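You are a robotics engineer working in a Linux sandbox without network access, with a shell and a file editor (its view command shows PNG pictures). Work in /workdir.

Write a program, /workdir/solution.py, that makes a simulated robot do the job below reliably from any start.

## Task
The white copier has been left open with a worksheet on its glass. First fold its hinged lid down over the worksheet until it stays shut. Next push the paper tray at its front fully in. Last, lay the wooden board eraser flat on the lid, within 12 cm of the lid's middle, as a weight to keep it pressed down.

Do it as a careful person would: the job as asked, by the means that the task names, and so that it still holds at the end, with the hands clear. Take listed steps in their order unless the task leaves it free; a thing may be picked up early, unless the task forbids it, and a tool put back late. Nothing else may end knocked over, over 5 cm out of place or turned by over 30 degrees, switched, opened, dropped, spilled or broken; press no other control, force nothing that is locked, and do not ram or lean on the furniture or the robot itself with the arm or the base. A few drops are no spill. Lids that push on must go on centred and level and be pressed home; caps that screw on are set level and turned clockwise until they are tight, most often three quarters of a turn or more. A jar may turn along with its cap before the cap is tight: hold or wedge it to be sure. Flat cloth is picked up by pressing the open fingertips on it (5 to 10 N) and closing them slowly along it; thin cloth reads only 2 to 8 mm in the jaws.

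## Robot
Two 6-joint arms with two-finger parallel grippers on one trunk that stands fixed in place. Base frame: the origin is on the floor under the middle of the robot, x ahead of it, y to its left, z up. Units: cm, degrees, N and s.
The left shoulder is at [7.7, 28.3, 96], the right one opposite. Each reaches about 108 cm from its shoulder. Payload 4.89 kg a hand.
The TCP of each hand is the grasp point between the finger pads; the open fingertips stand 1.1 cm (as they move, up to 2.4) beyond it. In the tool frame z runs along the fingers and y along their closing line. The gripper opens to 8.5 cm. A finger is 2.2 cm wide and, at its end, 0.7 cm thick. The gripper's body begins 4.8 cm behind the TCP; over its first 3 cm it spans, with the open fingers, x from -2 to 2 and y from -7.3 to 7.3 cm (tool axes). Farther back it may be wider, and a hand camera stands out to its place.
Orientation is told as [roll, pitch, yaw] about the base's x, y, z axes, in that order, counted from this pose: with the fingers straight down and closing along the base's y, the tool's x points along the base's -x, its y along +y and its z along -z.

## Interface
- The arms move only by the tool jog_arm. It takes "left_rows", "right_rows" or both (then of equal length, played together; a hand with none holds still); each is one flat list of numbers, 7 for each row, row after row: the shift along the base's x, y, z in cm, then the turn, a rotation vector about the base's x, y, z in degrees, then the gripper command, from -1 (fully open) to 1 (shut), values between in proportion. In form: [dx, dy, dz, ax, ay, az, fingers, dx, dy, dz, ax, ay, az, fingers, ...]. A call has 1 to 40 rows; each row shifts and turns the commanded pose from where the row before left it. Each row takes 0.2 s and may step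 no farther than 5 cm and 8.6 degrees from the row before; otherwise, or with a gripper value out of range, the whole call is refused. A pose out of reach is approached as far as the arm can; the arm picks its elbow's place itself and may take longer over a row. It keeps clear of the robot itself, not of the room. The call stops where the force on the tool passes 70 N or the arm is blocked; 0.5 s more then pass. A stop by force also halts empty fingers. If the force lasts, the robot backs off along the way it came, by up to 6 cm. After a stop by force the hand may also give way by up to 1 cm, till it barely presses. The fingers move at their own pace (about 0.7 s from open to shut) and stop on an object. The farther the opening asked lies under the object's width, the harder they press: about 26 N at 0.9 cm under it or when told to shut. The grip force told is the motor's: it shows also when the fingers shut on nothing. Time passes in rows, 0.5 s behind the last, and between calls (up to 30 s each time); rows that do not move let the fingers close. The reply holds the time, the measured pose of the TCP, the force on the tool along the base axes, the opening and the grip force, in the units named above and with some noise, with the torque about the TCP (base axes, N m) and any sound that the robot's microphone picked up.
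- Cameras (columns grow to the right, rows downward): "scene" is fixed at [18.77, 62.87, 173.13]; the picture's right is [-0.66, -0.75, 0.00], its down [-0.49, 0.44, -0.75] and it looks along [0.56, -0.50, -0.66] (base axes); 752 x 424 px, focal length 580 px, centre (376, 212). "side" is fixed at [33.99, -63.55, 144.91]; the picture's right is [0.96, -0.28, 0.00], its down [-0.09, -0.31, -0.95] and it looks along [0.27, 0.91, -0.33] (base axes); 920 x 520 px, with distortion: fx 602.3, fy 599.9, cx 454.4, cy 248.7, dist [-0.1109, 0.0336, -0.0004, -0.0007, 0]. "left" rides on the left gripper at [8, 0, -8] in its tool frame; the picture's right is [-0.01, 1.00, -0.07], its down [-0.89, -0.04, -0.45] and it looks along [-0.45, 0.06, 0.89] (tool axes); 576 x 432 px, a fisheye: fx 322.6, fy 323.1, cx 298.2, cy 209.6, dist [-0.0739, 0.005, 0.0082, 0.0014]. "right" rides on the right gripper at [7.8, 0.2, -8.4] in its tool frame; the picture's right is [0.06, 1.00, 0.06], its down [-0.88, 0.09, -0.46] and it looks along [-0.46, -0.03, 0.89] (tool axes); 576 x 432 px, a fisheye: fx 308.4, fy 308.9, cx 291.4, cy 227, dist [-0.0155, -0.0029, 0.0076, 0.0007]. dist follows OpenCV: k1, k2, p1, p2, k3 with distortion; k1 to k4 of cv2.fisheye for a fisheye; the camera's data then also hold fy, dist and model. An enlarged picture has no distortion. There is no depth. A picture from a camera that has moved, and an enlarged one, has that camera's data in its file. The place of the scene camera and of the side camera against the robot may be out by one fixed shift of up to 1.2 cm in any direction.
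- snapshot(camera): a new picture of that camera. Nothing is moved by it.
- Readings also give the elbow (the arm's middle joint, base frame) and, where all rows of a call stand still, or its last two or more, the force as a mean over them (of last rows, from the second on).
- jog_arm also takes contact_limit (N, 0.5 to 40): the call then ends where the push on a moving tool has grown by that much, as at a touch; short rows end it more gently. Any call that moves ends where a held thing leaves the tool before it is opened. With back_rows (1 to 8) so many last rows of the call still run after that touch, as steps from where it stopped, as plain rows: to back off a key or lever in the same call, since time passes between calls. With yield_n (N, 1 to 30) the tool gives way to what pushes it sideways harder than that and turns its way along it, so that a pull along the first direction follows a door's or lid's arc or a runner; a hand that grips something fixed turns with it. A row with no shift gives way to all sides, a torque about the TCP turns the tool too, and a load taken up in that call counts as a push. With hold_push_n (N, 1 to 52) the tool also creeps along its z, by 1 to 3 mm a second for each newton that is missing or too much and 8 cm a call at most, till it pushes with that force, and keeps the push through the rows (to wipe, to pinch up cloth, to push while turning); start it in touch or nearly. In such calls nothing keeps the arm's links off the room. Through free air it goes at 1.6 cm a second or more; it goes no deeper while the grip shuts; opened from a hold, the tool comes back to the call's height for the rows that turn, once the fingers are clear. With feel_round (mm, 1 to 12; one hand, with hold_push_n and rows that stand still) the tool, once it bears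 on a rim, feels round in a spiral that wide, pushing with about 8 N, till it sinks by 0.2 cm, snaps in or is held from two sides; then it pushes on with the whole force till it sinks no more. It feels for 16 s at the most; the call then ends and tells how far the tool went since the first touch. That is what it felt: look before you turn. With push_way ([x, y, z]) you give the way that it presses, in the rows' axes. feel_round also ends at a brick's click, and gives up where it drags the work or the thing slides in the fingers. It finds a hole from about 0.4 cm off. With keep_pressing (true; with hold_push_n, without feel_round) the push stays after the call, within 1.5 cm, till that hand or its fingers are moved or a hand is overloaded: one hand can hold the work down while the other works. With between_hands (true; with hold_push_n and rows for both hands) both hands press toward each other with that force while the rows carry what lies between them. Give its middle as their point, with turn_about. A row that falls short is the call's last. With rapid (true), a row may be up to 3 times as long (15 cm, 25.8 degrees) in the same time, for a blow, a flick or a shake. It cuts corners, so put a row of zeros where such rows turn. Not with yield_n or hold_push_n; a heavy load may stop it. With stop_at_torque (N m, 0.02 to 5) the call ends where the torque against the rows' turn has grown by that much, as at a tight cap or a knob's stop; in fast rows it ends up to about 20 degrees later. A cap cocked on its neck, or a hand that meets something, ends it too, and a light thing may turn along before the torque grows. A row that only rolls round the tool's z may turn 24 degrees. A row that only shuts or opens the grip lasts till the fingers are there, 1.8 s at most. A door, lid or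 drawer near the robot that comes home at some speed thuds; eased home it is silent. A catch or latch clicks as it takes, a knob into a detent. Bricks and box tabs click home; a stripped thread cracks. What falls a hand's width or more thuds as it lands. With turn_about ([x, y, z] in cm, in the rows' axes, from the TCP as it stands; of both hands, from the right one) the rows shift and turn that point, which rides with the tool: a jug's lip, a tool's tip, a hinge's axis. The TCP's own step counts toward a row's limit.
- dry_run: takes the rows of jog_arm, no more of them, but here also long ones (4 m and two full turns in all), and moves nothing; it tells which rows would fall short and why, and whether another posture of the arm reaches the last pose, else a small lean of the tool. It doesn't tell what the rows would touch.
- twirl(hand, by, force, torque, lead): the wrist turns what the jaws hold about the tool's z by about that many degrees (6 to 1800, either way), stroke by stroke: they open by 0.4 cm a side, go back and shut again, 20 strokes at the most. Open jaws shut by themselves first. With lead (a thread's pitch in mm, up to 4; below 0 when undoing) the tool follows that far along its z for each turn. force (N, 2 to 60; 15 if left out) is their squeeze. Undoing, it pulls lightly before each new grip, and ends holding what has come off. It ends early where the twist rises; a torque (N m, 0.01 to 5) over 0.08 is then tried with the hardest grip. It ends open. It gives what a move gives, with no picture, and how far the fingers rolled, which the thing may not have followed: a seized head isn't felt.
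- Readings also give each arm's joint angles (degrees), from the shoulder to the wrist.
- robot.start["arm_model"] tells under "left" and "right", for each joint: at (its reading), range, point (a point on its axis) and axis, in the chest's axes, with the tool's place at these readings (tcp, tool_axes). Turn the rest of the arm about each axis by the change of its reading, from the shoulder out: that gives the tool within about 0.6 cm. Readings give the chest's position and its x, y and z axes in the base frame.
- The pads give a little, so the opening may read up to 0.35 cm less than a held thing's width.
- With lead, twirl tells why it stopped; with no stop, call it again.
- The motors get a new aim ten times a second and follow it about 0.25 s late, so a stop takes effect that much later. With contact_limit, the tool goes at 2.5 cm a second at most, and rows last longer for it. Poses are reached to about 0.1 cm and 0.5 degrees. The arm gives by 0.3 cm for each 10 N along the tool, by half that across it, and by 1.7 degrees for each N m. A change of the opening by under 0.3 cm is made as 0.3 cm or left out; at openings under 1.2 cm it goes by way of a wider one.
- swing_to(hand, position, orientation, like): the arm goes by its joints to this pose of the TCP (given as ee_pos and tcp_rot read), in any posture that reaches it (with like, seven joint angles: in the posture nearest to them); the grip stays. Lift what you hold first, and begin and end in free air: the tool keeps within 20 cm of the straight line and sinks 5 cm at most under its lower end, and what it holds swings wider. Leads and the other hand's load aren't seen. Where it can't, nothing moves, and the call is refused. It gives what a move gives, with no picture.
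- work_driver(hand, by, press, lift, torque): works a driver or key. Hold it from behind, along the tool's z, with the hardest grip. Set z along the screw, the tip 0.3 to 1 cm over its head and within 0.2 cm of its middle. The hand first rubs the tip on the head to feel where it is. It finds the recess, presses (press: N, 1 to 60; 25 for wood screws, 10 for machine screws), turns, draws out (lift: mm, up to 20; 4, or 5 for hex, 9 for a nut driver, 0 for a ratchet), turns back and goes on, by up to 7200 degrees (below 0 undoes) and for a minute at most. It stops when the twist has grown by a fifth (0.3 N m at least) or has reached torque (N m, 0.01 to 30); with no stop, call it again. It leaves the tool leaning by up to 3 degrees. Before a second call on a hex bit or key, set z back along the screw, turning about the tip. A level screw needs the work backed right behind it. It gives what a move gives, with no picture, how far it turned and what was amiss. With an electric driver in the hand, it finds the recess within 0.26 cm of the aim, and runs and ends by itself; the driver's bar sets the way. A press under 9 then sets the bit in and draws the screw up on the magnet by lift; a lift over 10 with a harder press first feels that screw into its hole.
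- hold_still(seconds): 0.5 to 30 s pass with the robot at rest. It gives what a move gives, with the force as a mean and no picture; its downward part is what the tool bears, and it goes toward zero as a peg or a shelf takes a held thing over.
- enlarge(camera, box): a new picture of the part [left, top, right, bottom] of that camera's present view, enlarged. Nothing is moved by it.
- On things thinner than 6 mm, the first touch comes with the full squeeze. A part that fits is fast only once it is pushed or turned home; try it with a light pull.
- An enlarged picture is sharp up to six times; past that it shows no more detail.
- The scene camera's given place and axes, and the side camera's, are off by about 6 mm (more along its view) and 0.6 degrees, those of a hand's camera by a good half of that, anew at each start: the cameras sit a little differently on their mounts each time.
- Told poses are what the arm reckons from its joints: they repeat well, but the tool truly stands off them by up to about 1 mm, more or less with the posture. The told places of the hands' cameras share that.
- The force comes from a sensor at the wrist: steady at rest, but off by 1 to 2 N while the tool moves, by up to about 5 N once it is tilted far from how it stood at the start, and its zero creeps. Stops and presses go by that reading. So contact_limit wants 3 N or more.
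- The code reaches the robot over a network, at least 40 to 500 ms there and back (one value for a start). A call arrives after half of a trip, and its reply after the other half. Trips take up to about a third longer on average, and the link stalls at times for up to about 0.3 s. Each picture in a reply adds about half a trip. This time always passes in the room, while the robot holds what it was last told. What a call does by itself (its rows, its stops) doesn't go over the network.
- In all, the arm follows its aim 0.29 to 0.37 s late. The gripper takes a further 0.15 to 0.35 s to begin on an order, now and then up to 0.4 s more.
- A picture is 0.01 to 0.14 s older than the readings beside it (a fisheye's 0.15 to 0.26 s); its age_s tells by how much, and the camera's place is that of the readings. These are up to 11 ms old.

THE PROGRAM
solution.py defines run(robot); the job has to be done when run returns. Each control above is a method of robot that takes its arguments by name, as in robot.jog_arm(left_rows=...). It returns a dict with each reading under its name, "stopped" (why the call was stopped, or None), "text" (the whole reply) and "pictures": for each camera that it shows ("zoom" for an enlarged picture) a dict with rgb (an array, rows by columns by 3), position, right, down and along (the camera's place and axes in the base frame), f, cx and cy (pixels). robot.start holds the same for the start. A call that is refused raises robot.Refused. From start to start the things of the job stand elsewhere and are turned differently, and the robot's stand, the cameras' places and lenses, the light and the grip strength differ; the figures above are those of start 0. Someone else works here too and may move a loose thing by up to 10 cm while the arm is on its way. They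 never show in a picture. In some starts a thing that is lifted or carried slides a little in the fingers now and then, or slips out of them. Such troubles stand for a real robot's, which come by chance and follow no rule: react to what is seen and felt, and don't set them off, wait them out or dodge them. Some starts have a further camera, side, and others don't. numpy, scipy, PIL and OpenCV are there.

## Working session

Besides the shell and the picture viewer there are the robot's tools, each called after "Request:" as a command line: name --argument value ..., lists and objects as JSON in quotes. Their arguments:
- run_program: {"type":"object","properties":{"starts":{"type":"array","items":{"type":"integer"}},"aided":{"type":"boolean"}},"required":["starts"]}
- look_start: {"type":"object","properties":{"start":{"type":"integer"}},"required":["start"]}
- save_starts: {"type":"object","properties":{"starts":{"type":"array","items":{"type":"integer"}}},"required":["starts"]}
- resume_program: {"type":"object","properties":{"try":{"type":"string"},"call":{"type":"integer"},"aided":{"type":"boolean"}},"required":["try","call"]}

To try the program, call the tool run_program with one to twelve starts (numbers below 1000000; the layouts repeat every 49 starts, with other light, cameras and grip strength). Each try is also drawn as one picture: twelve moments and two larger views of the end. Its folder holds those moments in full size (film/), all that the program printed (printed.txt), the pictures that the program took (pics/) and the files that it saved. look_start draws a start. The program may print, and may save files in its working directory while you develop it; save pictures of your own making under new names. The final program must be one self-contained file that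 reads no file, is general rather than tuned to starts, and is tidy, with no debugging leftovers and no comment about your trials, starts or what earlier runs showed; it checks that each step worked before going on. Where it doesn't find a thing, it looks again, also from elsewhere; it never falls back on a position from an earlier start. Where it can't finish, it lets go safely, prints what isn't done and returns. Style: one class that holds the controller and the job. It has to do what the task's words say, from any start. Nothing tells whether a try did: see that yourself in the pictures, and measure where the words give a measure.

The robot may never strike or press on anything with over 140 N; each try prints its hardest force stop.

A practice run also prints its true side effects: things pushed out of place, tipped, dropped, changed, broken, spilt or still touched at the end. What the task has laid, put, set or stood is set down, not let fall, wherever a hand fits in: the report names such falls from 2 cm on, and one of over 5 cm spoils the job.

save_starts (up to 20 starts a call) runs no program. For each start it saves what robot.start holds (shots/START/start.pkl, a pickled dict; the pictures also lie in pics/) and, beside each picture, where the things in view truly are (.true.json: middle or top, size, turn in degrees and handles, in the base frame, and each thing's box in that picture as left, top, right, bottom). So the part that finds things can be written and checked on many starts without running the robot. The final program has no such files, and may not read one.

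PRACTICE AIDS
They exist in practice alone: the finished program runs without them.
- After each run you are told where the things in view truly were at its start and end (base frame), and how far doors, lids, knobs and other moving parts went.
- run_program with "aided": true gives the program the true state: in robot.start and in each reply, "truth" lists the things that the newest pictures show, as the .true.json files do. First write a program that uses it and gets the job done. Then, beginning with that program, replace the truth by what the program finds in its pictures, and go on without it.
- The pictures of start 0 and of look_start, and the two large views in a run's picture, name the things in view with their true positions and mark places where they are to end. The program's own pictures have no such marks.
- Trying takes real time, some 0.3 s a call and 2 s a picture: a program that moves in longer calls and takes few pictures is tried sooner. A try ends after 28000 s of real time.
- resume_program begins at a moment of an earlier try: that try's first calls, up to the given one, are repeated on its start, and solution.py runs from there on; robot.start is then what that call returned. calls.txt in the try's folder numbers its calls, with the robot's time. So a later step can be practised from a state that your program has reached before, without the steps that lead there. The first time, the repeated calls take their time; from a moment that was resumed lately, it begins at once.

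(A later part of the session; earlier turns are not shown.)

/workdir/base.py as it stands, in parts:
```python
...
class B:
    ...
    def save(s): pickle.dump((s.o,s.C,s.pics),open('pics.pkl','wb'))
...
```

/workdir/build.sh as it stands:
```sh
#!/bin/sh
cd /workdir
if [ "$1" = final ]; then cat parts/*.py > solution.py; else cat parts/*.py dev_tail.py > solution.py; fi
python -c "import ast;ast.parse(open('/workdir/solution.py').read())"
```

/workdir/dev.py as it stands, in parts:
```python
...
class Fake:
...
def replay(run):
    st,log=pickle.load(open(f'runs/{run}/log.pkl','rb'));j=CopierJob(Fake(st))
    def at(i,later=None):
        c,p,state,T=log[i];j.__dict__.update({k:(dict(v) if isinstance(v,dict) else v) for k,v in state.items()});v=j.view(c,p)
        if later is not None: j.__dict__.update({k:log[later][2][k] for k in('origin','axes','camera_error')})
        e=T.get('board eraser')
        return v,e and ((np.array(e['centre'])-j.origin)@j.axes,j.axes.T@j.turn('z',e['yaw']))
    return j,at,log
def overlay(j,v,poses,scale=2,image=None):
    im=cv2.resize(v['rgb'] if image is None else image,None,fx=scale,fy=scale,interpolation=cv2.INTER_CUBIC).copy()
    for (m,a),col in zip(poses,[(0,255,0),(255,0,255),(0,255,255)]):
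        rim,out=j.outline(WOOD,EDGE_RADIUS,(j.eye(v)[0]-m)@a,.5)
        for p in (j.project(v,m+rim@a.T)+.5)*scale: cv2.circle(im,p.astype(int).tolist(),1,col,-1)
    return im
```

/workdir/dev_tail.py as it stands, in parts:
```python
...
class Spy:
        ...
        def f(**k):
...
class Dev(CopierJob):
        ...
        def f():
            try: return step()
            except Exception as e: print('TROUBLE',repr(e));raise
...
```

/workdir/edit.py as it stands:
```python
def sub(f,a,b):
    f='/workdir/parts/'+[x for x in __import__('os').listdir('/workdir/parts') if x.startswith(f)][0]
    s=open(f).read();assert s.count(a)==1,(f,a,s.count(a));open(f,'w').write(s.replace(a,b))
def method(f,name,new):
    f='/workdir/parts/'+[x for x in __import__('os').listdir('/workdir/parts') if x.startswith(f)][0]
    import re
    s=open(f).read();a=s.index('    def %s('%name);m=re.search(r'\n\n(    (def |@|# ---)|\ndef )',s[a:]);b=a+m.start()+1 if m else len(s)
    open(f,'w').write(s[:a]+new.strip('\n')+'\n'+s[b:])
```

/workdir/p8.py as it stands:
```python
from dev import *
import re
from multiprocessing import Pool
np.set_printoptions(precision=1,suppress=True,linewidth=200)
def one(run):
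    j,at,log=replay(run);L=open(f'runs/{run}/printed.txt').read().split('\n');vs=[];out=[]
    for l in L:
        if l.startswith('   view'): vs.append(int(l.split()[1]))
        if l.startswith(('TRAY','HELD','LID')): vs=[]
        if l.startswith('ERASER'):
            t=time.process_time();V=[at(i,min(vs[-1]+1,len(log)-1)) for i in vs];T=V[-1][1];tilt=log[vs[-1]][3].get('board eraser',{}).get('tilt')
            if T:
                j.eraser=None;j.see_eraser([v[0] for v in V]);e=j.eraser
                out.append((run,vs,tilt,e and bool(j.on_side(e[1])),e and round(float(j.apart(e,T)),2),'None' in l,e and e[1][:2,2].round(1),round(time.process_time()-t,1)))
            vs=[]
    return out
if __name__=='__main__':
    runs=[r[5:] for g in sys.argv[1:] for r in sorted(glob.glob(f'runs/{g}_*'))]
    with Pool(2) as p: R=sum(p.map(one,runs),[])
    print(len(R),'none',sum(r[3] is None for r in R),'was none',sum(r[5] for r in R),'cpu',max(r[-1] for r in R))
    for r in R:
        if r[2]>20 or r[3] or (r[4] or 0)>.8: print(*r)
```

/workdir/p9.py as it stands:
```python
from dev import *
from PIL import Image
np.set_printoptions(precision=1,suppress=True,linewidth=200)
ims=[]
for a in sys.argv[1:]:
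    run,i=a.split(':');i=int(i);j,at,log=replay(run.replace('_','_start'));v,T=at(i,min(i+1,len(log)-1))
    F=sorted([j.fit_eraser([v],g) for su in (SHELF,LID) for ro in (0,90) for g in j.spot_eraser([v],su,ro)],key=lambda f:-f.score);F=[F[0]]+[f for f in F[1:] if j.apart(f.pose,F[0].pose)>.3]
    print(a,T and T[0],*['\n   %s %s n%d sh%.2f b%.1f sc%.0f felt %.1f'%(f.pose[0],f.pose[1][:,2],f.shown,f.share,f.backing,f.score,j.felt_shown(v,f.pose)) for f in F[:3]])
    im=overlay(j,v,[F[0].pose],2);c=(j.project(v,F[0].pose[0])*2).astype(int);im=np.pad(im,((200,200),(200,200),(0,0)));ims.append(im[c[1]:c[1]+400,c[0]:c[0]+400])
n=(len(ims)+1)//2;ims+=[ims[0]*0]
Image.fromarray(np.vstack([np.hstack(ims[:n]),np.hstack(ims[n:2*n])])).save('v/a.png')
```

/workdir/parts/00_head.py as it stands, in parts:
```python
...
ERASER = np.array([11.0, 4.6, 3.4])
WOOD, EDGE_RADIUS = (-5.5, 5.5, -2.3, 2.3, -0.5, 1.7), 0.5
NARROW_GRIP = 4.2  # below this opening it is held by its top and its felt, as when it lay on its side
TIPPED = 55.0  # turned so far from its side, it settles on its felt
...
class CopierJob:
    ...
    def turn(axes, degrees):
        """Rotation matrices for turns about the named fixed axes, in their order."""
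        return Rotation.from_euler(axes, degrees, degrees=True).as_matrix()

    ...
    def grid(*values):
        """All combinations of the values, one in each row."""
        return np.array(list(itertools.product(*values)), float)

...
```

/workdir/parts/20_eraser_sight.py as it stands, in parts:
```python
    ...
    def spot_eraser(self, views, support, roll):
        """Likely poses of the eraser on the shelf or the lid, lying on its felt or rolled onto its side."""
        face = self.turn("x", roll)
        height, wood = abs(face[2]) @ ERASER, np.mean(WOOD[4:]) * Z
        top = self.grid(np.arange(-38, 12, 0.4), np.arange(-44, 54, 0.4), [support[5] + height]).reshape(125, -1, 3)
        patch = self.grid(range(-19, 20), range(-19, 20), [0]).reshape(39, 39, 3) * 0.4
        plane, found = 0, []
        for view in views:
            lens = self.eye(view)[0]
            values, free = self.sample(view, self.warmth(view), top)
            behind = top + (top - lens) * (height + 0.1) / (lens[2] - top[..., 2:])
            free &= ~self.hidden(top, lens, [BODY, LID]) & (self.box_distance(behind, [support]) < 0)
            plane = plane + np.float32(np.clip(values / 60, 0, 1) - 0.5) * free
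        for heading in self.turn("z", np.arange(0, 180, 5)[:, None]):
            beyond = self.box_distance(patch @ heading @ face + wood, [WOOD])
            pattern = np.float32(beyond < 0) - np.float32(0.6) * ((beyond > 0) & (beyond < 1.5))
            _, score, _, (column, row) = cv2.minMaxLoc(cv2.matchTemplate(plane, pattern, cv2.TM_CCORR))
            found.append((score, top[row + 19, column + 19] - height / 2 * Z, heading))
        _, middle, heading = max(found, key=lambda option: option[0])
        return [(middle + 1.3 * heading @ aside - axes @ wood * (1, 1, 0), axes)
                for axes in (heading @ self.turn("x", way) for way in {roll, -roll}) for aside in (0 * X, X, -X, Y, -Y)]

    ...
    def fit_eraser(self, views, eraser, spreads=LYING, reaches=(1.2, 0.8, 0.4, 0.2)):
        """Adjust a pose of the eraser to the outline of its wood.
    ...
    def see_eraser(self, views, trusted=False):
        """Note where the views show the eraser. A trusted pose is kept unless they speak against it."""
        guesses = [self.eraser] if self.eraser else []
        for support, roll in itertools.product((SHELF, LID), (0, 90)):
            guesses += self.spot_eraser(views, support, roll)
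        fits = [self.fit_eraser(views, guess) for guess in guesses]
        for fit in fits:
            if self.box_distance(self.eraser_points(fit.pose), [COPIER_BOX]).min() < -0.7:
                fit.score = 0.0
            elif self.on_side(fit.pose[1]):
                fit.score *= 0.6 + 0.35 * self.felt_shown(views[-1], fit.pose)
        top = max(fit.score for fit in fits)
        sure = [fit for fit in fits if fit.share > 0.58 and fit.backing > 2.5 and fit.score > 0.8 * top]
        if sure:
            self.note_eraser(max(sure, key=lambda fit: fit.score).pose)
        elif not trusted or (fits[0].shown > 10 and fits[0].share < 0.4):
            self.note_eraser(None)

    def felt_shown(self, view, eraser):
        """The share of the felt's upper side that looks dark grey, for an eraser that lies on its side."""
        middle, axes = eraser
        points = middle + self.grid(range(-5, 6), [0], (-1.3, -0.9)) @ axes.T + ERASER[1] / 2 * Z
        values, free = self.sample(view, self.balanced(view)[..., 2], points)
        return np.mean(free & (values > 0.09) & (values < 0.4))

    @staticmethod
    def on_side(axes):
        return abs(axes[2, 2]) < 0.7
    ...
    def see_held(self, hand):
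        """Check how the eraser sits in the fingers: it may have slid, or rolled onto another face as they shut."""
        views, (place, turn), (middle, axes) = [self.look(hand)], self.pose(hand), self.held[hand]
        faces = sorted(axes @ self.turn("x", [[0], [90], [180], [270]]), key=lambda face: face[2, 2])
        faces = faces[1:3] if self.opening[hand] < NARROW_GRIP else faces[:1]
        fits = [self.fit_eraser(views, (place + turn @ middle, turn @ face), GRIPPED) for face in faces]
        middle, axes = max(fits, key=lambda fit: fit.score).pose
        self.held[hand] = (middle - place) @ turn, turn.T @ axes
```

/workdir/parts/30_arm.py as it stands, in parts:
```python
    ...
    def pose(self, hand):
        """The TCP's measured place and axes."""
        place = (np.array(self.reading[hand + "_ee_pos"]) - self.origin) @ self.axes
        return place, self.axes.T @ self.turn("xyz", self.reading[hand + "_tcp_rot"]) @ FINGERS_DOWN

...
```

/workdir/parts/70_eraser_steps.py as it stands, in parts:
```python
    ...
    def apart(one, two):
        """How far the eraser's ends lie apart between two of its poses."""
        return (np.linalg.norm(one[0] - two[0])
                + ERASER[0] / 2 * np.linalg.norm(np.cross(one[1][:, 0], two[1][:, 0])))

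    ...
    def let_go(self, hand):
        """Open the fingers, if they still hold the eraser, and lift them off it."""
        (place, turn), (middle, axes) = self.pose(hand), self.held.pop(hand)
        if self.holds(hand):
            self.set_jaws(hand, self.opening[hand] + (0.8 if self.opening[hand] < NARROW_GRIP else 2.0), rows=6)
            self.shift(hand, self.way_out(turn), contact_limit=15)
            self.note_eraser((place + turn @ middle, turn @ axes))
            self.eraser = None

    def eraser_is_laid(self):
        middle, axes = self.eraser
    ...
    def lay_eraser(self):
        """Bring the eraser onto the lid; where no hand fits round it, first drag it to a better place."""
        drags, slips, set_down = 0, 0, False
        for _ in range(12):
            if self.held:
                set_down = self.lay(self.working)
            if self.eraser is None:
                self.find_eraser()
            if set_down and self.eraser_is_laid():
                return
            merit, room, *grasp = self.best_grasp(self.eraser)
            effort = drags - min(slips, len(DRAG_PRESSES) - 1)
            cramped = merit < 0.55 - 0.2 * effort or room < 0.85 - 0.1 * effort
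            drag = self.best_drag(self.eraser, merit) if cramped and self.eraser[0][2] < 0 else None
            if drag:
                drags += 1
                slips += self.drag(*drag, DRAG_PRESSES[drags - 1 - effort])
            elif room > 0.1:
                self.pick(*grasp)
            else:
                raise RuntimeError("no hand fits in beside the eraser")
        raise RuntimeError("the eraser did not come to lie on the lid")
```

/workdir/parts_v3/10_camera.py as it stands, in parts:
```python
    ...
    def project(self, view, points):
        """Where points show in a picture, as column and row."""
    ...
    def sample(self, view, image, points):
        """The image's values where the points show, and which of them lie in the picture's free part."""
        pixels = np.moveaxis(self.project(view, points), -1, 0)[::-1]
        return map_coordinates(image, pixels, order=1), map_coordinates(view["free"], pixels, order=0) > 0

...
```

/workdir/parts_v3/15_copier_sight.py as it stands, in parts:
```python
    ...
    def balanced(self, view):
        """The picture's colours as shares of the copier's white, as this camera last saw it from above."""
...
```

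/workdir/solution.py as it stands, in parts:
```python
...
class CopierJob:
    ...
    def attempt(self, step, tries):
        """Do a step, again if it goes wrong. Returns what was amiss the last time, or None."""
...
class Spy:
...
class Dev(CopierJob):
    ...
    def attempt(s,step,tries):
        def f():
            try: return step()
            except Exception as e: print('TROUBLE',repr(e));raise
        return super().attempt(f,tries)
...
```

Request:
run_program --starts '[98,105,113,115]' --aided true

```text
start 98: the program ran to its end; ended at 222 s after 97 calls; force stops 0; side effects: none; picture: runs/030_start98/film.png
truly, at the start (base frame, cm): copier lid middle [78.2, 34.4, 102.5], turned to 50.0 degrees (shut 0.0, open 80.0); copier paper tray middle [61.9, 24.2, 80.9], slid to 9.38 (shut 0.0, open 22.0); board eraser middle [89.5, 10.6, 81.6], turned -92.0 degrees
truly, at the end (base frame, cm): copier lid middle [75.0, 31.3, 91.2], turned to -0.0 degrees (shut 0.0, open 80.0); copier paper tray middle [68.5, 30.8, 80.9], slid to 0.0 (shut 0.0, open 22.0); board eraser middle [74.8, 31.5, 93.8], turned -104.0 degrees
truly, parts that move: copier lid turns from 0 (shut) to 80 (open) degrees: 50 at the start, -0 to 50 on the way, -0 at the end; copier paper tray slides from 0 (shut) to 220 (open) mm: 93.8 at the start, -0 to 93.8 on the way, 0 at the end; copier power key slides from 0 (shut) to 3 (open) mm: -0 at the start, -0 to -0 on the way, -0 at the end; copier copy key slides from 0 (shut) to 3 (open) mm: -0 at the start, -0 to -0 on the way, -0 at the end

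start 105: the program ran to its end; ended at 185 s after 78 calls; force stops 0; side effects: none; picture: runs/030_start105/film.png
truly, at the start (base frame, cm): copier lid middle [82.7, -34.0, 103.8], turned to 53.8 degrees (shut 0.0, open 80.0); copier paper tray middle [63.9, -30.3, 81.6], slid to 8.59 (shut 0.0, open 22.0); board eraser middle [78.0, -59.1, 82.3], turned 75.0 degrees
truly, at the end (base frame, cm): copier lid middle [77.6, -34.1, 91.9], turned to -0.0 degrees (shut 0.0, open 80.0); copier paper tray middle [72.5, -30.0, 81.6], slid to 0.0 (shut 0.0, open 22.0); board eraser middle [77.9, -32.7, 94.5], turned 75.0 degrees
truly, parts that move: copier lid turns from 0 (shut) to 80 (open) degrees: 53.8 at the start, -0 to 53.8 on the way, -0 at the end; copier paper tray slides from 0 (shut) to 220 (open) mm: 85.9 at the start, -0 to 85.9 on the way, 0 at the end; copier power key slides from 0 (shut) to 3 (open) mm: -0 at the start, -0 to -0 on the way, -0 at the end; copier copy key slides from 0 (shut) to 3 (open) mm: -0 at the start, -0 to -0 on the way, -0 at the end

start 113: the program ran to its end; ended at 246 s after 105 calls; force stops 0; side effects: none; picture: runs/030_start113/film.png
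truly, at the start (base frame, cm): copier lid middle [82.5, 22.0, 102.4], turned to 50.0 degrees (shut 0.0, open 80.0); copier paper tray middle [64.3, 10.5, 80.7], slid to 11.75 (shut 0.0, open 22.0); board eraser middle [90.5, -3.4, 81.4], turned 12.0 degrees
truly, at the end (base frame, cm): copier lid middle [79.3, 19.0, 91.0], turned to -0.0 degrees (shut 0.0, open 80.0); copier paper tray middle [72.8, 18.6, 80.7], slid to 0.0 (shut 0.0, open 22.0); board eraser middle [79.1, 19.1, 93.6], turned 17.0 degrees
truly, parts that move: copier lid turns from 0 (shut) to 80 (open) degrees: 50 at the start, -0 to 50 on the way, -0 at the end; copier paper tray slides from 0 (shut) to 220 (open) mm: 117.5 at the start, -0 to 117.5 on the way, 0 at the end; copier power key slides from 0 (shut) to 3 (open) mm: -0 at the start, -0 to -0 on the way, -0 at the end; copier copy key slides from 0 (shut) to 3 (open) mm: -0 at the start, -0 to -0 on the way, -0 at the end

start 115: the program ran to its end; ended at 185 s after 80 calls; force stops 0; side effects: none; picture: runs/030_start115/film.png
truly, at the start (base frame, cm): copier lid middle [93.8, -20.0, 101.0], turned to 43.9 degrees (shut 0.0, open 80.0); copier paper tray middle [76.7, -15.5, 80.5], slid to 8.87 (shut 0.0, open 22.0); board eraser middle [87.7, -45.6, 81.2], turned 147.0 degrees
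truly, at the end (base frame, cm): copier lid middle [90.4, -20.0, 90.8], turned to -0.0 degrees (shut 0.0, open 80.0); copier paper tray middle [85.5, -15.7, 80.5], slid to 0.0 (shut 0.0, open 22.0); board eraser middle [90.4, -19.7, 93.4], turned 133.0 degrees
truly, parts that move: copier lid turns from 0 (shut) to 80 (open) degrees: 43.9 at the start, -0 to 43.9 on the way, -0 at the end; copier paper tray slides from 0 (shut) to 220 (open) mm: 88.7 at the start, -0 to 88.7 on the way, 0 at the end; copier power key slides from 0 (shut) to 3 (open) mm: -0 at the start, -0 to -0 on the way, -0 at the end; copier copy key slides from 0 (shut) to 3 (open) mm: -0 at the start, -0 to -0 on the way, -0 at the end
```

```bash
cd /workdir && for s in 98 105 113 115; do echo == $s; sed -n '/^FAULT/,$p' runs/030_start$s/printed.txt | grep -E "^(FAULT|ERASER|GRASP|HELD|TROUBLE|Not|SURVEY)|heard|stopped" | sed 's/  */ /g' | cut -c1-150; done
```

```text
== 98
FAULT side -0.13617025375366199 5.0
ERASER [-23.56 -7.01 1.69] 31 tilt 0 TRUE [-23.46 -7.11 1.68] 31 tilt 0 0
GRASP merit 1.31 room 2.21 left [ 0. 0. 0. 0. -1. 0.5] 8.5 0.6s
ERASER [-23.47 -7.18 1.69] 31 tilt 0 TRUE [-23.46 -7.11 1.68] 31 tilt 0 0
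HELD [0.03 0. 1.77] [-0.01 -0.04 1.78] [-22.9 -8.08 5.96] 31 tilt 0 TRUE [-22.9 -7.96 5.98] 31 tilt 0 1
HELD [-0.01 -0.04 1.78] [ 0.02 -0.04 1.8 ] [-14.41 -4. 5.18] 31 tilt 1 TRUE [-14.35 -3.92 5.18] 31 tilt 0 1
 209.9 l 25 [-14.39 -3.99 3.43] F [-0.6 0.1 0.6] op 4.6 gap -0.10 7 stopped in row 21 (left hand): the force on the tool changed by as muc
ERASER [-14.36 -4.07 1.7 ] 31 tilt 0 TRUE [-14.35 -3.92 1.68] 31 tilt 0 0
== 105
FAULT side -0.09999999999999964 5.0
HELD [-1.6 -0.04 1.16] [-1.6 -0.07 1.21] [-29.76 -1.93 10.78] 74 tilt 78 TRUE [-29.45 -0.94 10.73] 69 tilt 0 81
HELD [-1.6 -0.07 1.21] [-1.61 -0.03 1.22] [-14.48 -4. 7.68] 74 tilt 0 TRUE [-14.3 -2.95 7.73] 74 tilt 0 6
 170.3 r 25 [-14.88 -5.32 3.73] F [-0.4 0.6 1.2] op 4.65 gap 0.65 7 stopped in row 18 (right hand): the force on the tool changed by as mu
 173.4 r 13 [-14.86 -5.25 3.17] F [0.1 0.1 2.8] op 4.6 gap -0.00 15 stopped in row 12 (right hand): the force on the tool changed by as mu
ERASER [-14.11 -2.87 1.69] 74 tilt 0 TRUE [-14.09 -2.86 1.83] 73 tilt 0 0
== 113
FAULT side -0.24999999999999956 5.0
ERASER [-16.87 -10.38 1.7 ] -27 tilt 0 TRUE [-16.88 -10.41 1.68] -27 tilt 0 0
GRASP merit 1.31 room 2.22 left [ 0. 0. 0. 0. -1. 0.5] 8.5 0.4s
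SURVEY left [-16. -23.5 -8.8]
ERASER [-16.84 -10.45 1.69] -27 tilt 0 TRUE [-16.85 -10.47 1.71] -27 tilt 0 0
HELD [-0.03 0. 1.67] [-0.03 -0.04 1.68] [-16.46 -9.55 6.19] -26 tilt 1 TRUE [-16.45 -9.61 6.21] -27 tilt 0 0
 232.9 l 25 [-14.36 -4.05 3.38] F [-0.6 1. 2.7] op 4.58 gap 0.10 7 stopped in row 21 (left hand): the force on the tool changed by as muc
ERASER [-14.36 -4.05 1.69] -26 tilt 0 TRUE [-14.44 -4.05 1.71] -27 tilt 0 0
== 115
FAULT side -0.09999999999999964 5.0
 136.5 r 3 [-17.83 -11.45 7.35] F [-0.8 -0.2 -0.8] op 5.65 gap -0.12 the right forearm leant on something, up to 25 N stops so far: 1 stopped in row 3
ERASER [-14.79 -5.14 1.7 ] -46 tilt 0 TRUE [-14.8 -5.15 1.72] -46 tilt 0 0
GRASP merit 1.27 room 2.17 right [ 0. 16. 0. 0. -1. 0.5] 8.5 0.2s
ERASER [-14.87 -5.11 1.69] -46 tilt 0 TRUE [-14.8 -5.15 1.72] -46 tilt 0 0
HELD [0.16 0. 1.9 ] [0.28 0.01 1.97] [-14.05 -4.57 6.24] -46 tilt 0 TRUE [-14.01 -4.54 6.32] -46 tilt 0 0
 172.6 r 25 [-14.91 -3.42 3.49] F [-1.2 0.4 1.1] op 4.6 gap -0.15 7 stops so far: 1 stopped in row 22 (right hand): the force on the tool changed by a
ERASER [-14.35 -3.99 1.69] -47 tilt 0 TRUE [-14.42 -3.95 1.72] -46 tilt 0 0
```

```bash
cd /workdir && sed -n '/^FAULT/,$p' runs/028_start99/printed.txt | grep -E "^(FAULT|ERASER|GRASP|HELD|TROUBLE|Not|SURVEY|   view)|heard" | sed 's/  */ /g' | cut -c1-130 | head -40; grep -n snapshot runs/028_start99/calls.txt | cut -c1-80 | sed -n 10,20p; grep -l "tilt.* \(8[0-9]\|9[0-9]\)$" runs/*/printed.txt
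```

```text
FAULT drop at [-20.63 -29.22 0.57]
 113.3 r 4 [-21.3 -29.66 2.55] F [ 0.3 -0. -0.7] op 6.52 gap 1.60 heard: thud
 view 16 right
ERASER None TRUE [-17.62 -32.27 -9.88] 45 tilt 0 90
SURVEY right [-16. -23.5 -8.8]
 view 17 right
ERASER [-16.31 -33.53 -10.5 ] 45 tilt 0 TRUE [-17.63 -32.27 -9.88] 45 tilt 0 90
GRASP merit 1.48 room 2.24 right [ 0. 18. -2. 0.5 0. 0. ] 6.5 0.4s
 view 18 right
ERASER [-16.31 -33.53 -10.5 ] 45 tilt 0 TRUE [-17.63 -32.27 -9.88] 45 tilt 0 90
 view 19 right
ERASER None TRUE [-17.64 -32.37 -9.88] 44 tilt 0 90
SURVEY right [-16. -23.5 -8.8]
 view 20 right
ERASER [-16.16 -33.84 -10.5 ] 44 tilt 0 TRUE [-17.62 -32.43 -9.87] 44 tilt 0 90
GRASP merit 1.48 room 2.22 right [ 0. 20. -1.5 0.5 0. 0. ] 6.5 0.3s
 view 21 right
ERASER [-16.16 -33.84 -10.5 ] 44 tilt 0 TRUE [-17.62 -32.43 -9.87] 44 tilt 0 90
 view 22 right
ERASER None TRUE [-17.62 -32.43 -9.87] 44 tilt 0 90
SURVEY right [-16. -23.5 -8.8]
 view 23 right
ERASER [-15.97 -33.98 -10.5 ] 44 tilt 0 TRUE [-17.63 -32.42 -9.87] 44 tilt 0 90
GRASP merit 1.47 room 2.24 right [ 0. 20. -2. 0.5 0. 0. ] 6.5 0.3s
 view 24 right
ERASER [-15.97 -33.98 -10.5 ] 44 tilt 0 TRUE [-17.63 -32.42 -9.87] 44 tilt 0 90
 view 25 right
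ERASER None TRUE [-17.63 -32.42 -9.87] 44 tilt 0 90
SURVEY right [-16. -23.5 -8.8]
 view 26 right
ERASER [-15.91 -33.99 -10.5 ] 44 tilt 0 TRUE [-17.64 -32.42 -9.87] 44 tilt 0 90
GRASP merit 1.47 room 2.20 right [ 0. 20. -2. 0.5 0. 0. ] 6.5 0.4s
 view 27 right
ERASER [-15.91 -33.99 -10.5 ] 44 tilt 0 TRUE [-17.64 -32.42 -9.87] 44 tilt 0 90
 view 28 right
ERASER None TRUE [-17.64 -32.42 -9.87] 44 tilt 0 90
SURVEY right [-16. -23.5 -8.8]
 view 29 right
ERASER [-15.93 -33.95 -10.5 ] 44 tilt 0 TRUE [-17.65 -32.42 -9.87] 44 tilt 0 90
GRASP merit 1.47 room 2.27 right [ 0. 20. -2. 0.5 0. 0. ] 6.5 0.3s
32:32 73.1 s snapshot
35:35 79.4 s snapshot
43:43 94.9 s snapshot
49:49 107.2 s snapshot
54:54 115.8 s snapshot
59:59 122.0 s snapshot
69:69 136.4 s snapshot
73:73 140.6 s snapshot
80:80 149.3 s snapshot
89:89 160.3 s snapshot
93:93 164.3 s snapshot
runs/028_start99/printed.txt
runs/030_start105/printed.txt
```

```bash
cd /workdir && cat > mkresume.py <<'E'
# usage: mkresume.py run view_index  -> appends a resume driver to solution.py
import sys,pickle,base64,zlib
import numpy as np
st,log=pickle.load(open(f'runs/{sys.argv[1]}/log.pkl','rb'));state=dict(log[int(sys.argv[2])][2]);state.pop('reading')
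st=dict(st,pictures={k:dict(v,rgb=0) for k,v in st['pictures'].items()})
blob=base64.b64encode(zlib.compress(pickle.dumps((st,state)))).decode()
open('solution.py','a').write(f'''
def run(robot):
    import base64,zlib
    st,state=pickle.loads(zlib.decompress(base64.b64decode("{blob}")))
    spy=Spy(robot);spy.start=st;j=Dev(spy);spy.job=j;j.log=[];j.__dict__.update(state);j.reading=robot.hold_still(seconds=0.5)
    j.surveyed={{'right'}};j.known_seats=np.concatenate(list(j.camera_error.values())),0.3
    try: print(j.attempt(j.lay_eraser,3),j.attempt(j.withdraw,3))
    except Exception: print('CRASH',traceback.format_exc()[-1200:])
    print('END t',j.reading['t']);print(' '*3000);pickle.dump((st,j.log),open('log.pkl','wb'))
''')
E
./build.sh && python mkresume.py 028_start99 16
```

```text
(no output)
```

Request:
resume_program --try "028_start99" --call 53 --aided true

```text
start 99: the program ran to its end; ended at 302 s after 126 calls; force stops 0; side effects: none; picture: runs/031_start99/film.png
truly, at the start (base frame, cm): copier lid middle [82.4, -30.0, 102.6], turned to 52.5 degrees (shut 0.0, open 80.0); copier paper tray middle [62.3, -27.9, 80.5], slid to 10.0 (shut 0.0, open 22.0); board eraser middle [74.0, -55.8, 81.2], turned 62.0 degrees
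truly, at the end (base frame, cm): copier lid middle [77.6, -30.5, 90.8], turned to -0.0 degrees (shut 0.0, open 80.0); copier paper tray middle [72.2, -26.8, 80.5], slid to 0.0 (shut 0.0, open 22.0); board eraser middle [77.2, -30.7, 93.4], turned -39.0 degrees; copier power key middle [76.6, -9.0, 89.7], slid to -0.0 (shut 0.0, open 0.3); copier copy key middle [67.2, -10.1, 89.7], slid to -0.0 (shut 0.0, open 0.3); pencil box middle [80.7, 9.3, 82.4], turned -84.0 degrees; pocket paint case middle [66.1, 9.2, 80.9], turned -84.0 degrees; sunglasses middle [76.8, 38.5, 80.6], turned -23.0 degrees
truly, parts that move: copier lid turns from 0 (shut) to 80 (open) degrees: 52.5 at the start, -0 to 52.5 on the way, -0 at the end; copier paper tray slides from 0 (shut) to 220 (open) mm: 100 at the start, -0 to 100 on the way, 0 at the end; copier power key slides from 0 (shut) to 3 (open) mm: -0 at the start, -0 to -0 on the way, -0 at the end; copier copy key slides from 0 (shut) to 3 (open) mm: -0 at the start, -0 to -0 on the way, -0 at the end
```

```bash
cd /workdir && grep -E "^(FAULT|ERASER|GRASP|HELD|TROUBLE|Not|SURVEY|PICK|LAY|DRAG|None|   view)|heard|stopped| r (9|4) " runs/031_start99/printed.txt | sed 's/  */ /g' | cut -c1-140
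```

```text
SURVEY right [-16. -23.5 -8.8]
 view 0 right
ERASER [-17.6 -32.31 -9.9 ] 45 tilt 90 TRUE [-17.64 -32.36 -9.87] 45 tilt 0 90
GRASP merit 1.49 room 2.24 right [ 0. 14. -3. 0. 0. 0.] 7.0 0.4s
PICK
 126.4 r 4 [-17.68 -21.15 14.1 ] F [ 0.2 -0.5 -1.2] op 7.0 gap 7.00 
 view 1 right
ERASER [-16.87 -33.37 -9.89] 45 tilt 90 TRUE [-17.64 -32.36 -9.87] 45 tilt 0 90
GRASP merit 1.48 room 2.24 right [ 0. 18. -2. 0.5 0. 0. ] 6.5 0.4s
PICK
 138.6 r 4 [-17.39 -31.64 -2.75] F [ 0.8 0.6 -0.1] op 6.52 gap 2.23 
 view 2 right
ERASER [-17.68 -32.4 -9.9 ] 45 tilt 90 TRUE [-17.64 -32.36 -9.87] 45 tilt 0 90
GRASP merit 1.49 room 2.27 right [ 0. 16. -2. 0. 0. 0.] 6.5 0.4s
PICK
 view 3 right
ERASER [-16.83 -33.34 -9.89] 45 tilt 90 TRUE [-17.64 -32.36 -9.87] 45 tilt 0 90
GRASP merit 1.48 room 2.25 right [ 0. 18. -2. 0.5 0. 0. ] 6.5 0.4s
PICK
 148.9 r 4 [-16.18 -32.36 -2.73] F [ 0.3 0.7 -0.4] op 6.52 gap 2.27 15
 view 4 right
ERASER [-17.68 -32.39 -9.89] 45 tilt 90 TRUE [-17.64 -32.36 -9.87] 45 tilt 0 90
GRASP merit 1.49 room 2.20 right [ 0. 14. -3. 0. 0. 0.] 7.0 0.4s
PICK
 151.9 r 4 [-16.18 -32.35 -2.73] F [ 0.4 0.5 -0.5] op 7.0 gap 2.27 
 view 5 right
ERASER [-16.88 -33.39 -9.9 ] 45 tilt 90 TRUE [-17.64 -32.36 -9.87] 45 tilt 0 90
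GRASP merit 1.48 room 2.22 right [ 0. 18. -2. 0.5 0. 0. ] 6.5 0.4s
PICK
 157.7 r 4 [-17.52 -31.72 -2.75] F [ 1. 0.4 -0.3] op 6.52 gap 2.18 
 view 6 right
ERASER [-17.65 -32.39 -9.89] 45 tilt 90 TRUE [-17.64 -32.36 -9.87] 45 tilt 0 90
GRASP merit 1.49 room 2.21 right [ 0. 14. -3. 0. 0. 0.] 7.0 0.4s
PICK
 164.5 r 4 [-16.11 -32.38 -2.77] F [0.7 0.7 0.2] op 7.0 gap 2.36 
 view 7 right
ERASER [-16.89 -33.39 -9.89] 45 tilt 90 TRUE [-17.64 -32.36 -9.87] 45 tilt 0 90
GRASP merit 1.48 room 2.23 right [ 0. 18. -2. 0.5 0. 0. ] 6.5 0.4s
PICK
 170.2 r 4 [-17.53 -31.8 -2.72] F [ 0.7 -0.1 -0.1] op 6.52 gap 2.20 
 view 8 right
ERASER [-17.67 -32.44 -9.9 ] 45 tilt 90 TRUE [-17.64 -32.36 -9.87] 45 tilt 0 90
GRASP merit 1.49 room 2.25 right [ 0. 16. -2. 0. 0. 0.] 6.5 0.4s
PICK
 176.8 r 4 [-17.38 -31.8 -2.7 ] F [0.8 0.3 0. ] op 6.52 gap 2.25 15
 view 9 right
ERASER [-16.85 -33.32 -9.89] 45 tilt 90 TRUE [-17.64 -32.36 -9.87] 45 tilt 0 90
GRASP merit 1.48 room 2.27 right [ 0. 18. -2. 0.5 0. 0. ] 6.5 0.4s
PICK
 179.6 r 4 [-16.16 -32.3 -2.72] F [ 0. 1.1 -0.5] op 6.52 gap 2.27 15
 view 10 right
ERASER [-17.69 -32.41 -9.9 ] 45 tilt 90 TRUE [-17.64 -32.36 -9.87] 45 tilt 0 90
GRASP merit 1.49 room 2.28 right [ 0. 16. -2. 0. 0. 0.] 6.5 0.4s
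PICK
 182.6 r 4 [-17.39 -31.8 -2.74] F [ 1. -0.4 0. ] op 6.52 gap 2.31 15
 view 11 right
ERASER [-16.83 -33.28 -9.89] 45 tilt 90 TRUE [-17.64 -32.36 -9.87] 45 tilt 0 90
GRASP merit 1.48 room 2.25 right [ 0. 18. -2. 0.5 0. 0. ] 6.5 0.4s
PICK
 view 12 right
ERASER [-17.68 -32.4 -9.9 ] 45 tilt 90 TRUE [-17.64 -32.36 -9.87] 45 tilt 0 90
TROUBLE RuntimeError('the eraser did not come to lie on the lid')
GRASP merit 1.49 room 2.20 right [ 0. 14. -3. 0. 0. 0.] 7.0 0.4s
PICK
 189.0 r 4 [-16.07 -32.28 -2.71] F [0.9 0.5 0.3] op 7.0 gap 2.25 
 view 13 right
ERASER [-17.7 -32.4 -9.89] 45 tilt 90 TRUE [-17.64 -32.36 -9.87] 45 tilt 0 90
 200.7 r 9 [-17.34 -31.99 -7.22] F [0.7 0.2 0.7] op 3.47 gap 2.38 
 202.2 r 4 [-17.34 -31.99 -7.22] F [0.7 0.2 0.4] op 3.47 gap 2.38 
 204.7 r 9 [-17.4 -31.88 -2.72] F [ 0.4 0.2 -1.2] op 3.47 gap 2.12 15
LAY
 view 14 right
HELD [-0.13 0. 2.72] [-0.04 -1.14 2.71] [-16.93 -33.21 -5.3 ] 45 tilt 90 TRUE [-17.73 -32.35 -5.37] 45 tilt 0 90
 view 15 right
HELD [-0.04 -1.14 2.71] [-0.05 -1.16 2.71] [-14.45 -4. 6.22] -45 tilt 35 TRUE [-13.86 -3.5 7.23] -45 tilt 0 145
 232.7 r 9 [-14.88 -5.45 4.28] F [-1. -1.5 -1.7] op 4.12 gap 0.76 
 view 16 right
ERASER None TRUE [-14.76 -4.41 1.73] -45 tilt 0 180
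SURVEY right [-16. -23.5 -8.8]
 view 17 right
ERASER None TRUE [-14.71 -4.38 1.73] -45 tilt 0 180
SURVEY left [-16. -23.5 -8.8]
SURVEY right [-20. -25.5 -8.8]
 view 18 right
ERASER None TRUE [-14.68 -4.38 1.73] -45 tilt 0 180
SURVEY left [-20. -25.5 -8.8]
 view 19 left
 view 20 left
ERASER None TRUE [-14.74 -4.37 1.71] -45 tilt 0 180
SURVEY right [-14.4 -4. 1. ]
 view 21 right
ERASER None TRUE [-14.75 -4.38 1.72] -45 tilt 0 180
SURVEY left [-14.4 -4. 1. ]
 view 22 left
ERASER None TRUE [-14.8 -4.37 1.73] -45 tilt 0 180
SURVEY right [-14.4 32. 0. ]
 view 23 right
ERASER None TRUE [-14.78 -4.38 1.73] -45 tilt 0 180
SURVEY left [-14.4 32. 0. ]
 view 24 left
ERASER [-15.51 44.94 -10.5 ] -0 tilt 0 TRUE [-14.79 -4.38 1.73] -45 tilt 0 180
GRASP merit -15.70 room -8.99 right [ 0. -62. 0. -4.1 -1. 0. ] 8.5 0.5s
TROUBLE RuntimeError('no hand fits in beside the eraser')
GRASP merit -15.70 room -8.99 right [ 0. -62. 0. -4.1 -1. 0. ] 8.5 0.4s
TROUBLE RuntimeError('no hand fits in beside the eraser')
```

```bash
cd /workdir && cat > p15.py <<'E'
from dev import *
from PIL import Image
np.set_printoptions(precision=2,suppress=True,linewidth=200)
ims=[]
for a in sys.argv[1:]:
    run,i=a.split(':');i=int(i);j,at,log=replay(run.replace('_','_start'));v,T=at(i)
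    im=cv2.resize(v['rgb'],None,fx=1.6,fy=1.6);im=(255*(im/255.)**.7).astype(np.uint8);c=(j.project(v,T[0])*1.6).astype(int);im=np.pad(im,((200,200),(200,200),(0,0)));ims.append(im[c[1]:c[1]+400,c[0]:c[0]+400])
n=(len(ims)+1)//2;ims+=[ims[0]*0]
Image.fromarray(np.vstack([np.hstack(ims[:n]),np.hstack(ims[n:2*n])])).save('v/a.png')
E
python p15.py 031_99:0 031_99:1 031_99:2 031_99:14 031_99:15 031_99:16 031_99:21 031_99:22
```

```text
(no output)
```

View /workdir/v/a.png

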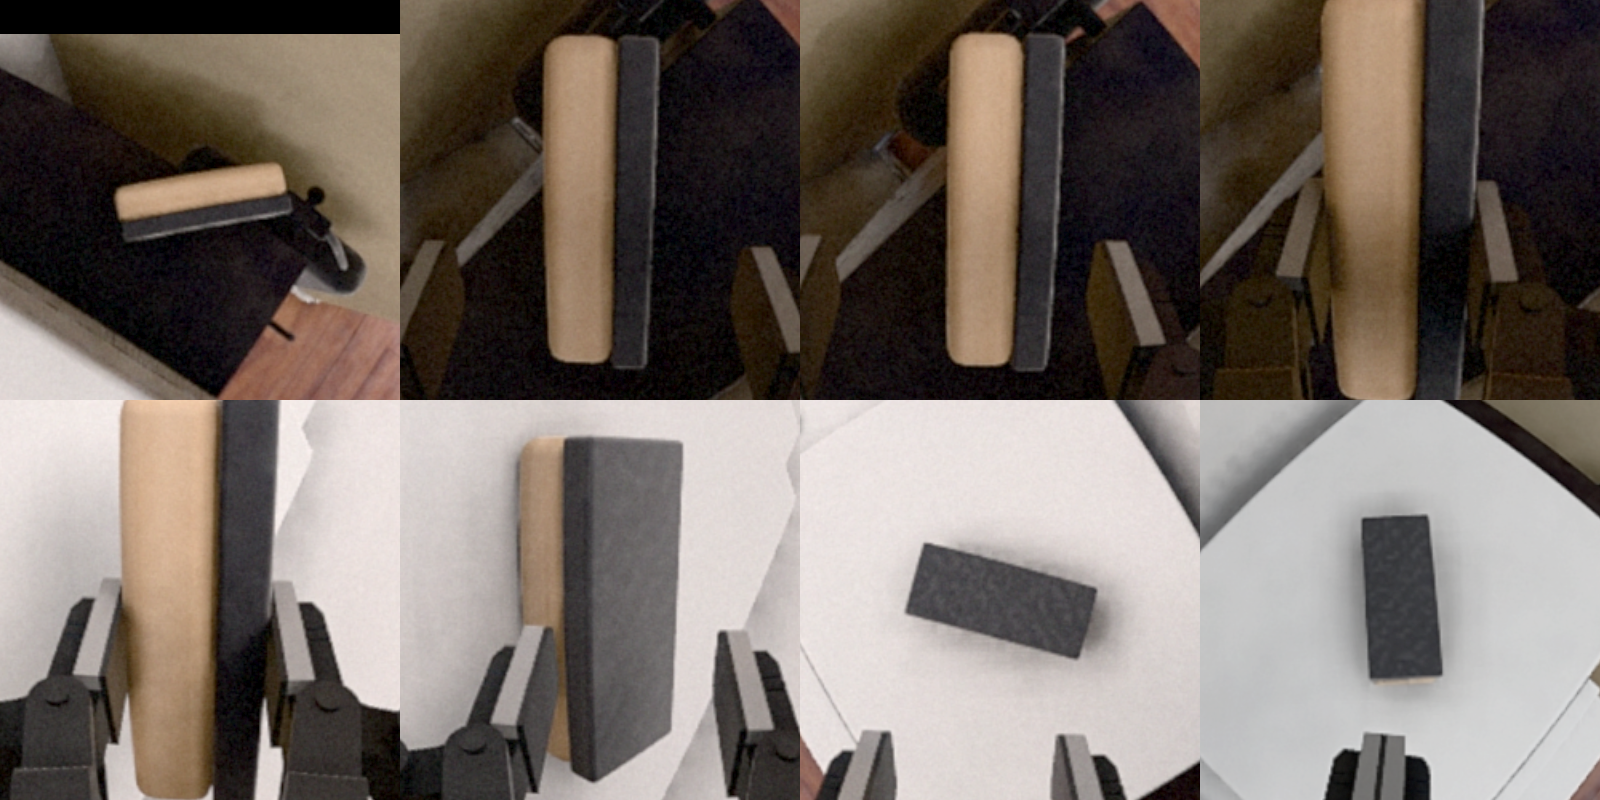

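```bash
cd /workdir && ls shots | wc -l && python - <<'E'
from edit import *
method('20','felt_shown','''
    def felt_shown(self, view, eraser):
        """The share of the felt's free edge that shows, for an eraser that lies on its side."""
        middle, axes = eraser
        points = middle + self.grid((-1.2, -2.2), range(-5, 6), [0])[:, [1, 2, 0]] @ axes.T + ERASER[1] / 2 * Z
        values, free = self.sample(view, cv2.blur(self.balanced(view).mean(-1), (3, 3)), points.reshape(2, -1, 3))
        felt, beyond = values
        return np.mean(free.all(0) & (felt < 0.4) & ((felt > 1.3 * beyond) | (beyond > 0.5)))
''')
sub('20','''        middle, axes = max(fits, key=lambda fit: fit.score).pose
''','''        middle, axes = max(fits, key=lambda fit: fit.score / (0.3 + abs((fit.pose[0] - place) @ turn[:, 1]))).pose
''')
sub('70','''        """How far the eraser's ends lie apart between two of its poses."""
        return (np.linalg.norm(one[0] - two[0])
''','''        """How far the ends of the eraser's wood lie apart between two of its poses."""
        return (np.linalg.norm(one[0] - two[0] + (one[1] - two[1]) @ WOOD_MIDDLE)
''')
sub('00','''NARROW_GRIP =''','''WOOD_MIDDLE = np.mean(WOOD[4:]) * Z
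NARROW_GRIP =''')
sub('20','height, wood = abs(face[2]) @ ERASER, np.mean(WOOD[4:]) * Z','height = abs(face[2]) @ ERASER')
sub('20','face + wood,','face + WOOD_MIDDLE,')
sub('20','axes @ wood *','axes @ WOOD_MIDDLE *')
sub('70','''            else:
                raise RuntimeError("no hand''','''            else:
                self.eraser = None
                raise RuntimeError("no hand''')
E
python p9.py 031_99:0 031_99:1 031_99:2 031_99:3 031_99:5 031_99:13 028_99:16 028_99:17 028_99:19 028_99:20 | cut -c1-100 | awk 'NR%4!=0'
```

```text
56
031_99:0 [-17.6 -32.4  -9.9] 
   [-16.6 -33.2  -9.9] [-0.7  0.7 -0. ] n56 sh0.97 b11.1 sc52 felt 0.0 
   [-16.1 -32.7  -9.9] [-0.7  0.7 -0. ] n58 sh0.73 b0.5 sc31 felt 0.0 
031_99:1 [-17.6 -32.4  -9.9] 
   [-16.9 -33.4  -9.9] [-0.7  0.7 -0. ] n64 sh0.97 b13.2 sc60 felt 0.4 
   [-15.6 -32.1  -9.9] [-0.7  0.7 -0. ] n53 sh0.82 b0.0 sc35 felt 0.4 
031_99:2 [-17.6 -32.4  -9.9] 
   [-17.7 -32.4  -9.9] [ 0.7 -0.7  0. ] n45 sh0.96 b5.2 sc41 felt 1.0 
   [-15.9 -33.  -10.5] [-0. -0.  1.] n46 sh0.54 b3.0 sc13 felt 0.0 
031_99:3 [-17.6 -32.4  -9.9] 
   [-16.8 -33.3  -9.9] [-0.7  0.7 -0. ] n64 sh0.97 b12.9 sc60 felt 0.1 
   [-15.6 -32.1  -9.9] [-0.7  0.7  0. ] n53 sh0.78 b0.0 sc32 felt 0.4 
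031_99:5 [-17.6 -32.4  -9.9] 
   [-16.9 -33.4  -9.9] [-0.7  0.7 -0. ] n64 sh0.94 b11.8 sc56 felt 0.4 
   [-15.4 -32.   -9.9] [-0.7  0.7 -0. ] n53 sh0.82 b0.0 sc35 felt 0.5 
031_99:13 [-17.6 -32.4  -9.9] 
   [-16.9 -33.4  -9.9] [-0.7  0.7 -0. ] n64 sh0.95 b12.1 sc58 felt 0.3 
   [-15.4 -31.9  -9.9] [-0.7  0.7 -0. ] n53 sh0.82 b0.0 sc35 felt 0.5 
028_99:16 [-17.6 -32.3  -9.9] 
   [-16.7 -33.5  -9.9] [-0.7  0.7 -0. ] n64 sh0.83 b9.8 sc44 felt 0.2 
   [-17.6 -32.3  -9.9] [ 0.7 -0.7  0. ] n49 sh0.90 b4.0 sc40 felt 0.3 
028_99:17 [-17.6 -32.3  -9.9] 
   [-16.7 -33.2  -9.9] [-0.7  0.7 -0. ] n56 sh0.97 b10.9 sc52 felt 0.0 
   [-16.3 -32.7  -9.9] [-0.7  0.7 -0. ] n58 sh0.75 b0.4 sc33 felt 0.0 
028_99:19 [-17.6 -32.4  -9.9] 
   [-17.7 -32.4  -9.9] [ 0.7 -0.7  0. ] n45 sh0.96 b5.1 sc41 felt 0.5 
   [-16.3 -31.   -9.9] [ 0.7 -0.7  0. ] n54 sh0.68 b1.1 sc25 felt 0.4 
028_99:20 [-17.6 -32.4  -9.9] 
   [-16.5 -33.4  -9.9] [-0.7  0.7 -0. ] n54 sh0.91 b9.3 sc45 felt 0.0 
   [-16.4 -31.2  -9.9] [ 0.7 -0.7  0. ] n43 sh0.76 b0.2 sc25 felt 0.1 
```

```bash
cd /workdir && python - <<'E'
from edit import *
sub('20','''                fit.score *= 0.6 + 0.35 * self.felt_shown(views[-1], fit.pose)
''','''                mirrored = fit.pose[0] + 2 * fit.pose[1] @ WOOD_MIDDLE, fit.pose[1] @ self.turn("x", 180)
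                fit.pose = max(fit.pose, mirrored, key=lambda pose: self.felt_shown(views[-1], pose))
                fit.score *= 0.6 + 0.35 * self.felt_shown(views[-1], fit.pose)
''')
E
OMP_NUM_THREADS=1 timeout 570 python p8.py "01[789]" "02[013489]" "03?"
```

```text
365 none 16 was none 24 cpu 1.4
018_start10 [18] 0 False 1.96 False [-0.  0.] 0.7
018_start3 [18, 19, 20] 0 False 8.45 False [0. 0.] 1.2
018_start4 [21] 1 False 25.81 False [ 0. -0.] 0.6
019_start30 [20] 0 True 13.17 False [-0.  1.] 0.7
021_start9 [25] 0 False 29.4 False [ 0. -0.] 0.8
028_start99 [16] 90 True 1.15 True [-0.7  0.7] 0.7
028_start99 [17] 90 True 0.97 False [ 0.7 -0.7] 0.7
028_start99 [18] 90 True 0.86 False [ 0.7 -0.7] 0.7
028_start99 [19] 90 True 0.89 True [ 0.7 -0.7] 0.8
028_start99 [20] 90 True 1.09 False [ 0.7 -0.7] 0.7
028_start99 [21] 90 True 0.93 False [ 0.7 -0.7] 0.7
028_start99 [22] 90 True 0.9 True [ 0.7 -0.7] 0.7
028_start99 [23] 90 True 1.49 False [ 0.7 -0.7] 0.7
028_start99 [24] 90 True 0.92 False [ 0.7 -0.7] 0.7
028_start99 [25] 90 True 0.92 True [ 0.7 -0.7] 0.7
028_start99 [26] 90 True 1.53 False [ 0.7 -0.7] 0.7
028_start99 [27] 90 True 0.89 False [ 0.7 -0.7] 0.7
028_start99 [28] 90 True 0.92 True [ 0.7 -0.7] 0.7
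028_start99 [29] 90 True 1.52 False [ 0.7 -0.7] 0.7
028_start99 [30] 90 True 0.92 False [ 0.7 -0.7] 0.7
028_start99 [31] 90 True 0.9 False [ 0.7 -0.7] 0.8
028_start99 [34] 90 True 0.83 False [ 0.7 -0.7] 0.7
029_start107 [29] 0 False 11.79 False [0. 0.] 0.7
030_start98 [18, 19, 20] 0 False 3.11 False [0. 0.] 1.3
031_start99 [0] 90 True 0.98 False [ 0.7 -0.7] 0.7
031_start99 [1] 90 True 0.94 False [ 0.7 -0.7] 0.8
031_start99 [2] 90 True 0.87 False [ 0.7 -0.7] 0.8
031_start99 [3] 90 True 0.93 False [ 0.7 -0.7] 0.8
031_start99 [4] 90 True 0.86 False [ 0.7 -0.7] 0.8
031_start99 [5] 90 True 0.94 False [ 0.7 -0.7] 0.8
031_start99 [6] 90 True 0.87 False [ 0.7 -0.7] 0.8
031_start99 [7] 90 True 0.95 False [ 0.7 -0.7] 0.8
031_start99 [8] 90 True 0.9 False [ 0.7 -0.7] 0.8
031_start99 [9] 90 True 0.92 False [ 0.7 -0.7] 0.8
031_start99 [10] 90 True 0.88 False [ 0.7 -0.7] 0.8
031_start99 [11] 90 True 0.9 False [ 0.7 -0.7] 0.9
031_start99 [12] 90 True 0.87 False [ 0.7 -0.7] 0.8
031_start99 [13] 90 True 0.94 False [ 0.7 -0.7] 0.8
031_start99 [16] 180 None None True None 0.8
031_start99 [17] 180 None None True None 0.7
031_start99 [18] 180 None None True None 0.6
031_start99 [19, 20] 180 None None True None 0.9
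031_start99 [21] 180 None None True None 0.7
031_start99 [22] 180 None None True None 0.7
031_start99 [23] 180 None None True None 0.7
031_start99 [24] 180 False 40.83 False [0. 0.] 0.7
```

```bash
cd /workdir && grep -E "^(ERASER|   view 2[01]|DRAG|PICK)" runs/019_start30/printed.txt | sed 's/  */ /g'; cat > p16.py <<'E'
from dev import *
from PIL import Image
np.set_printoptions(precision=2,suppress=True,linewidth=200)
ims=[]
for a in sys.argv[1:]:
    run,i=a.split(':');i=int(i);j,at,log=replay(run.replace('_','_start'));v,T=at(i,i+1);prior=j.eraser;j.eraser=None;j.see_eraser([v]);e=j.eraser
    if e: f=j.fit_eraser([v],e);print(e[0],f.shown,f.share,f.backing,j.felt_shown(v,e))
    if T: f=j.fit_eraser([v],T);print('T',T[0],f.shown,f.share,f.backing)
    j.eraser=prior;j.see_eraser([v],True);print('trusted',j.eraser and j.eraser[0])
    ims.append(overlay(j,v,[p for p in (e,T) if p],1.5))
Image.fromarray(np.hstack(ims)).save('v/a.png')
E
python p16.py 019_30:20
```

```text
ERASER [-16.13 -26.91 -10.44] 8 tilt 0 TRUE [-16.06 -26.85 -10.45] 9 tilt 0 0
ERASER [-16.19 -26.97 -10.45] 8 tilt 0 TRUE [-16.06 -26.85 -10.45] 9 tilt 0 0
ERASER [-12.46 -26.34 -10.5 ] 19 tilt 0 TRUE [-12.41 -26.2 -10.45] 20 tilt 0 0
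 view 20 right
ERASER [-12.46 -26.34 -10.5 ] 19 tilt 0 TRUE [-12.41 -26.2 -10.45] 20 tilt 0 0
 view 21 right
ERASER [-11.99 -26.01 -10.5 ] 21 tilt 0 TRUE [-12.1 -26.12 -10.45] 21 tilt 0 0
[-23.22 -23.52  -9.9 ] 30 0.75 3.9972192366570973 0.45454545454545453
T [-12.41 -26.2  -10.45] 15 0.8823529411764706 2.360133032629271
trusted [-23.22 -23.52  -9.9 ]
```

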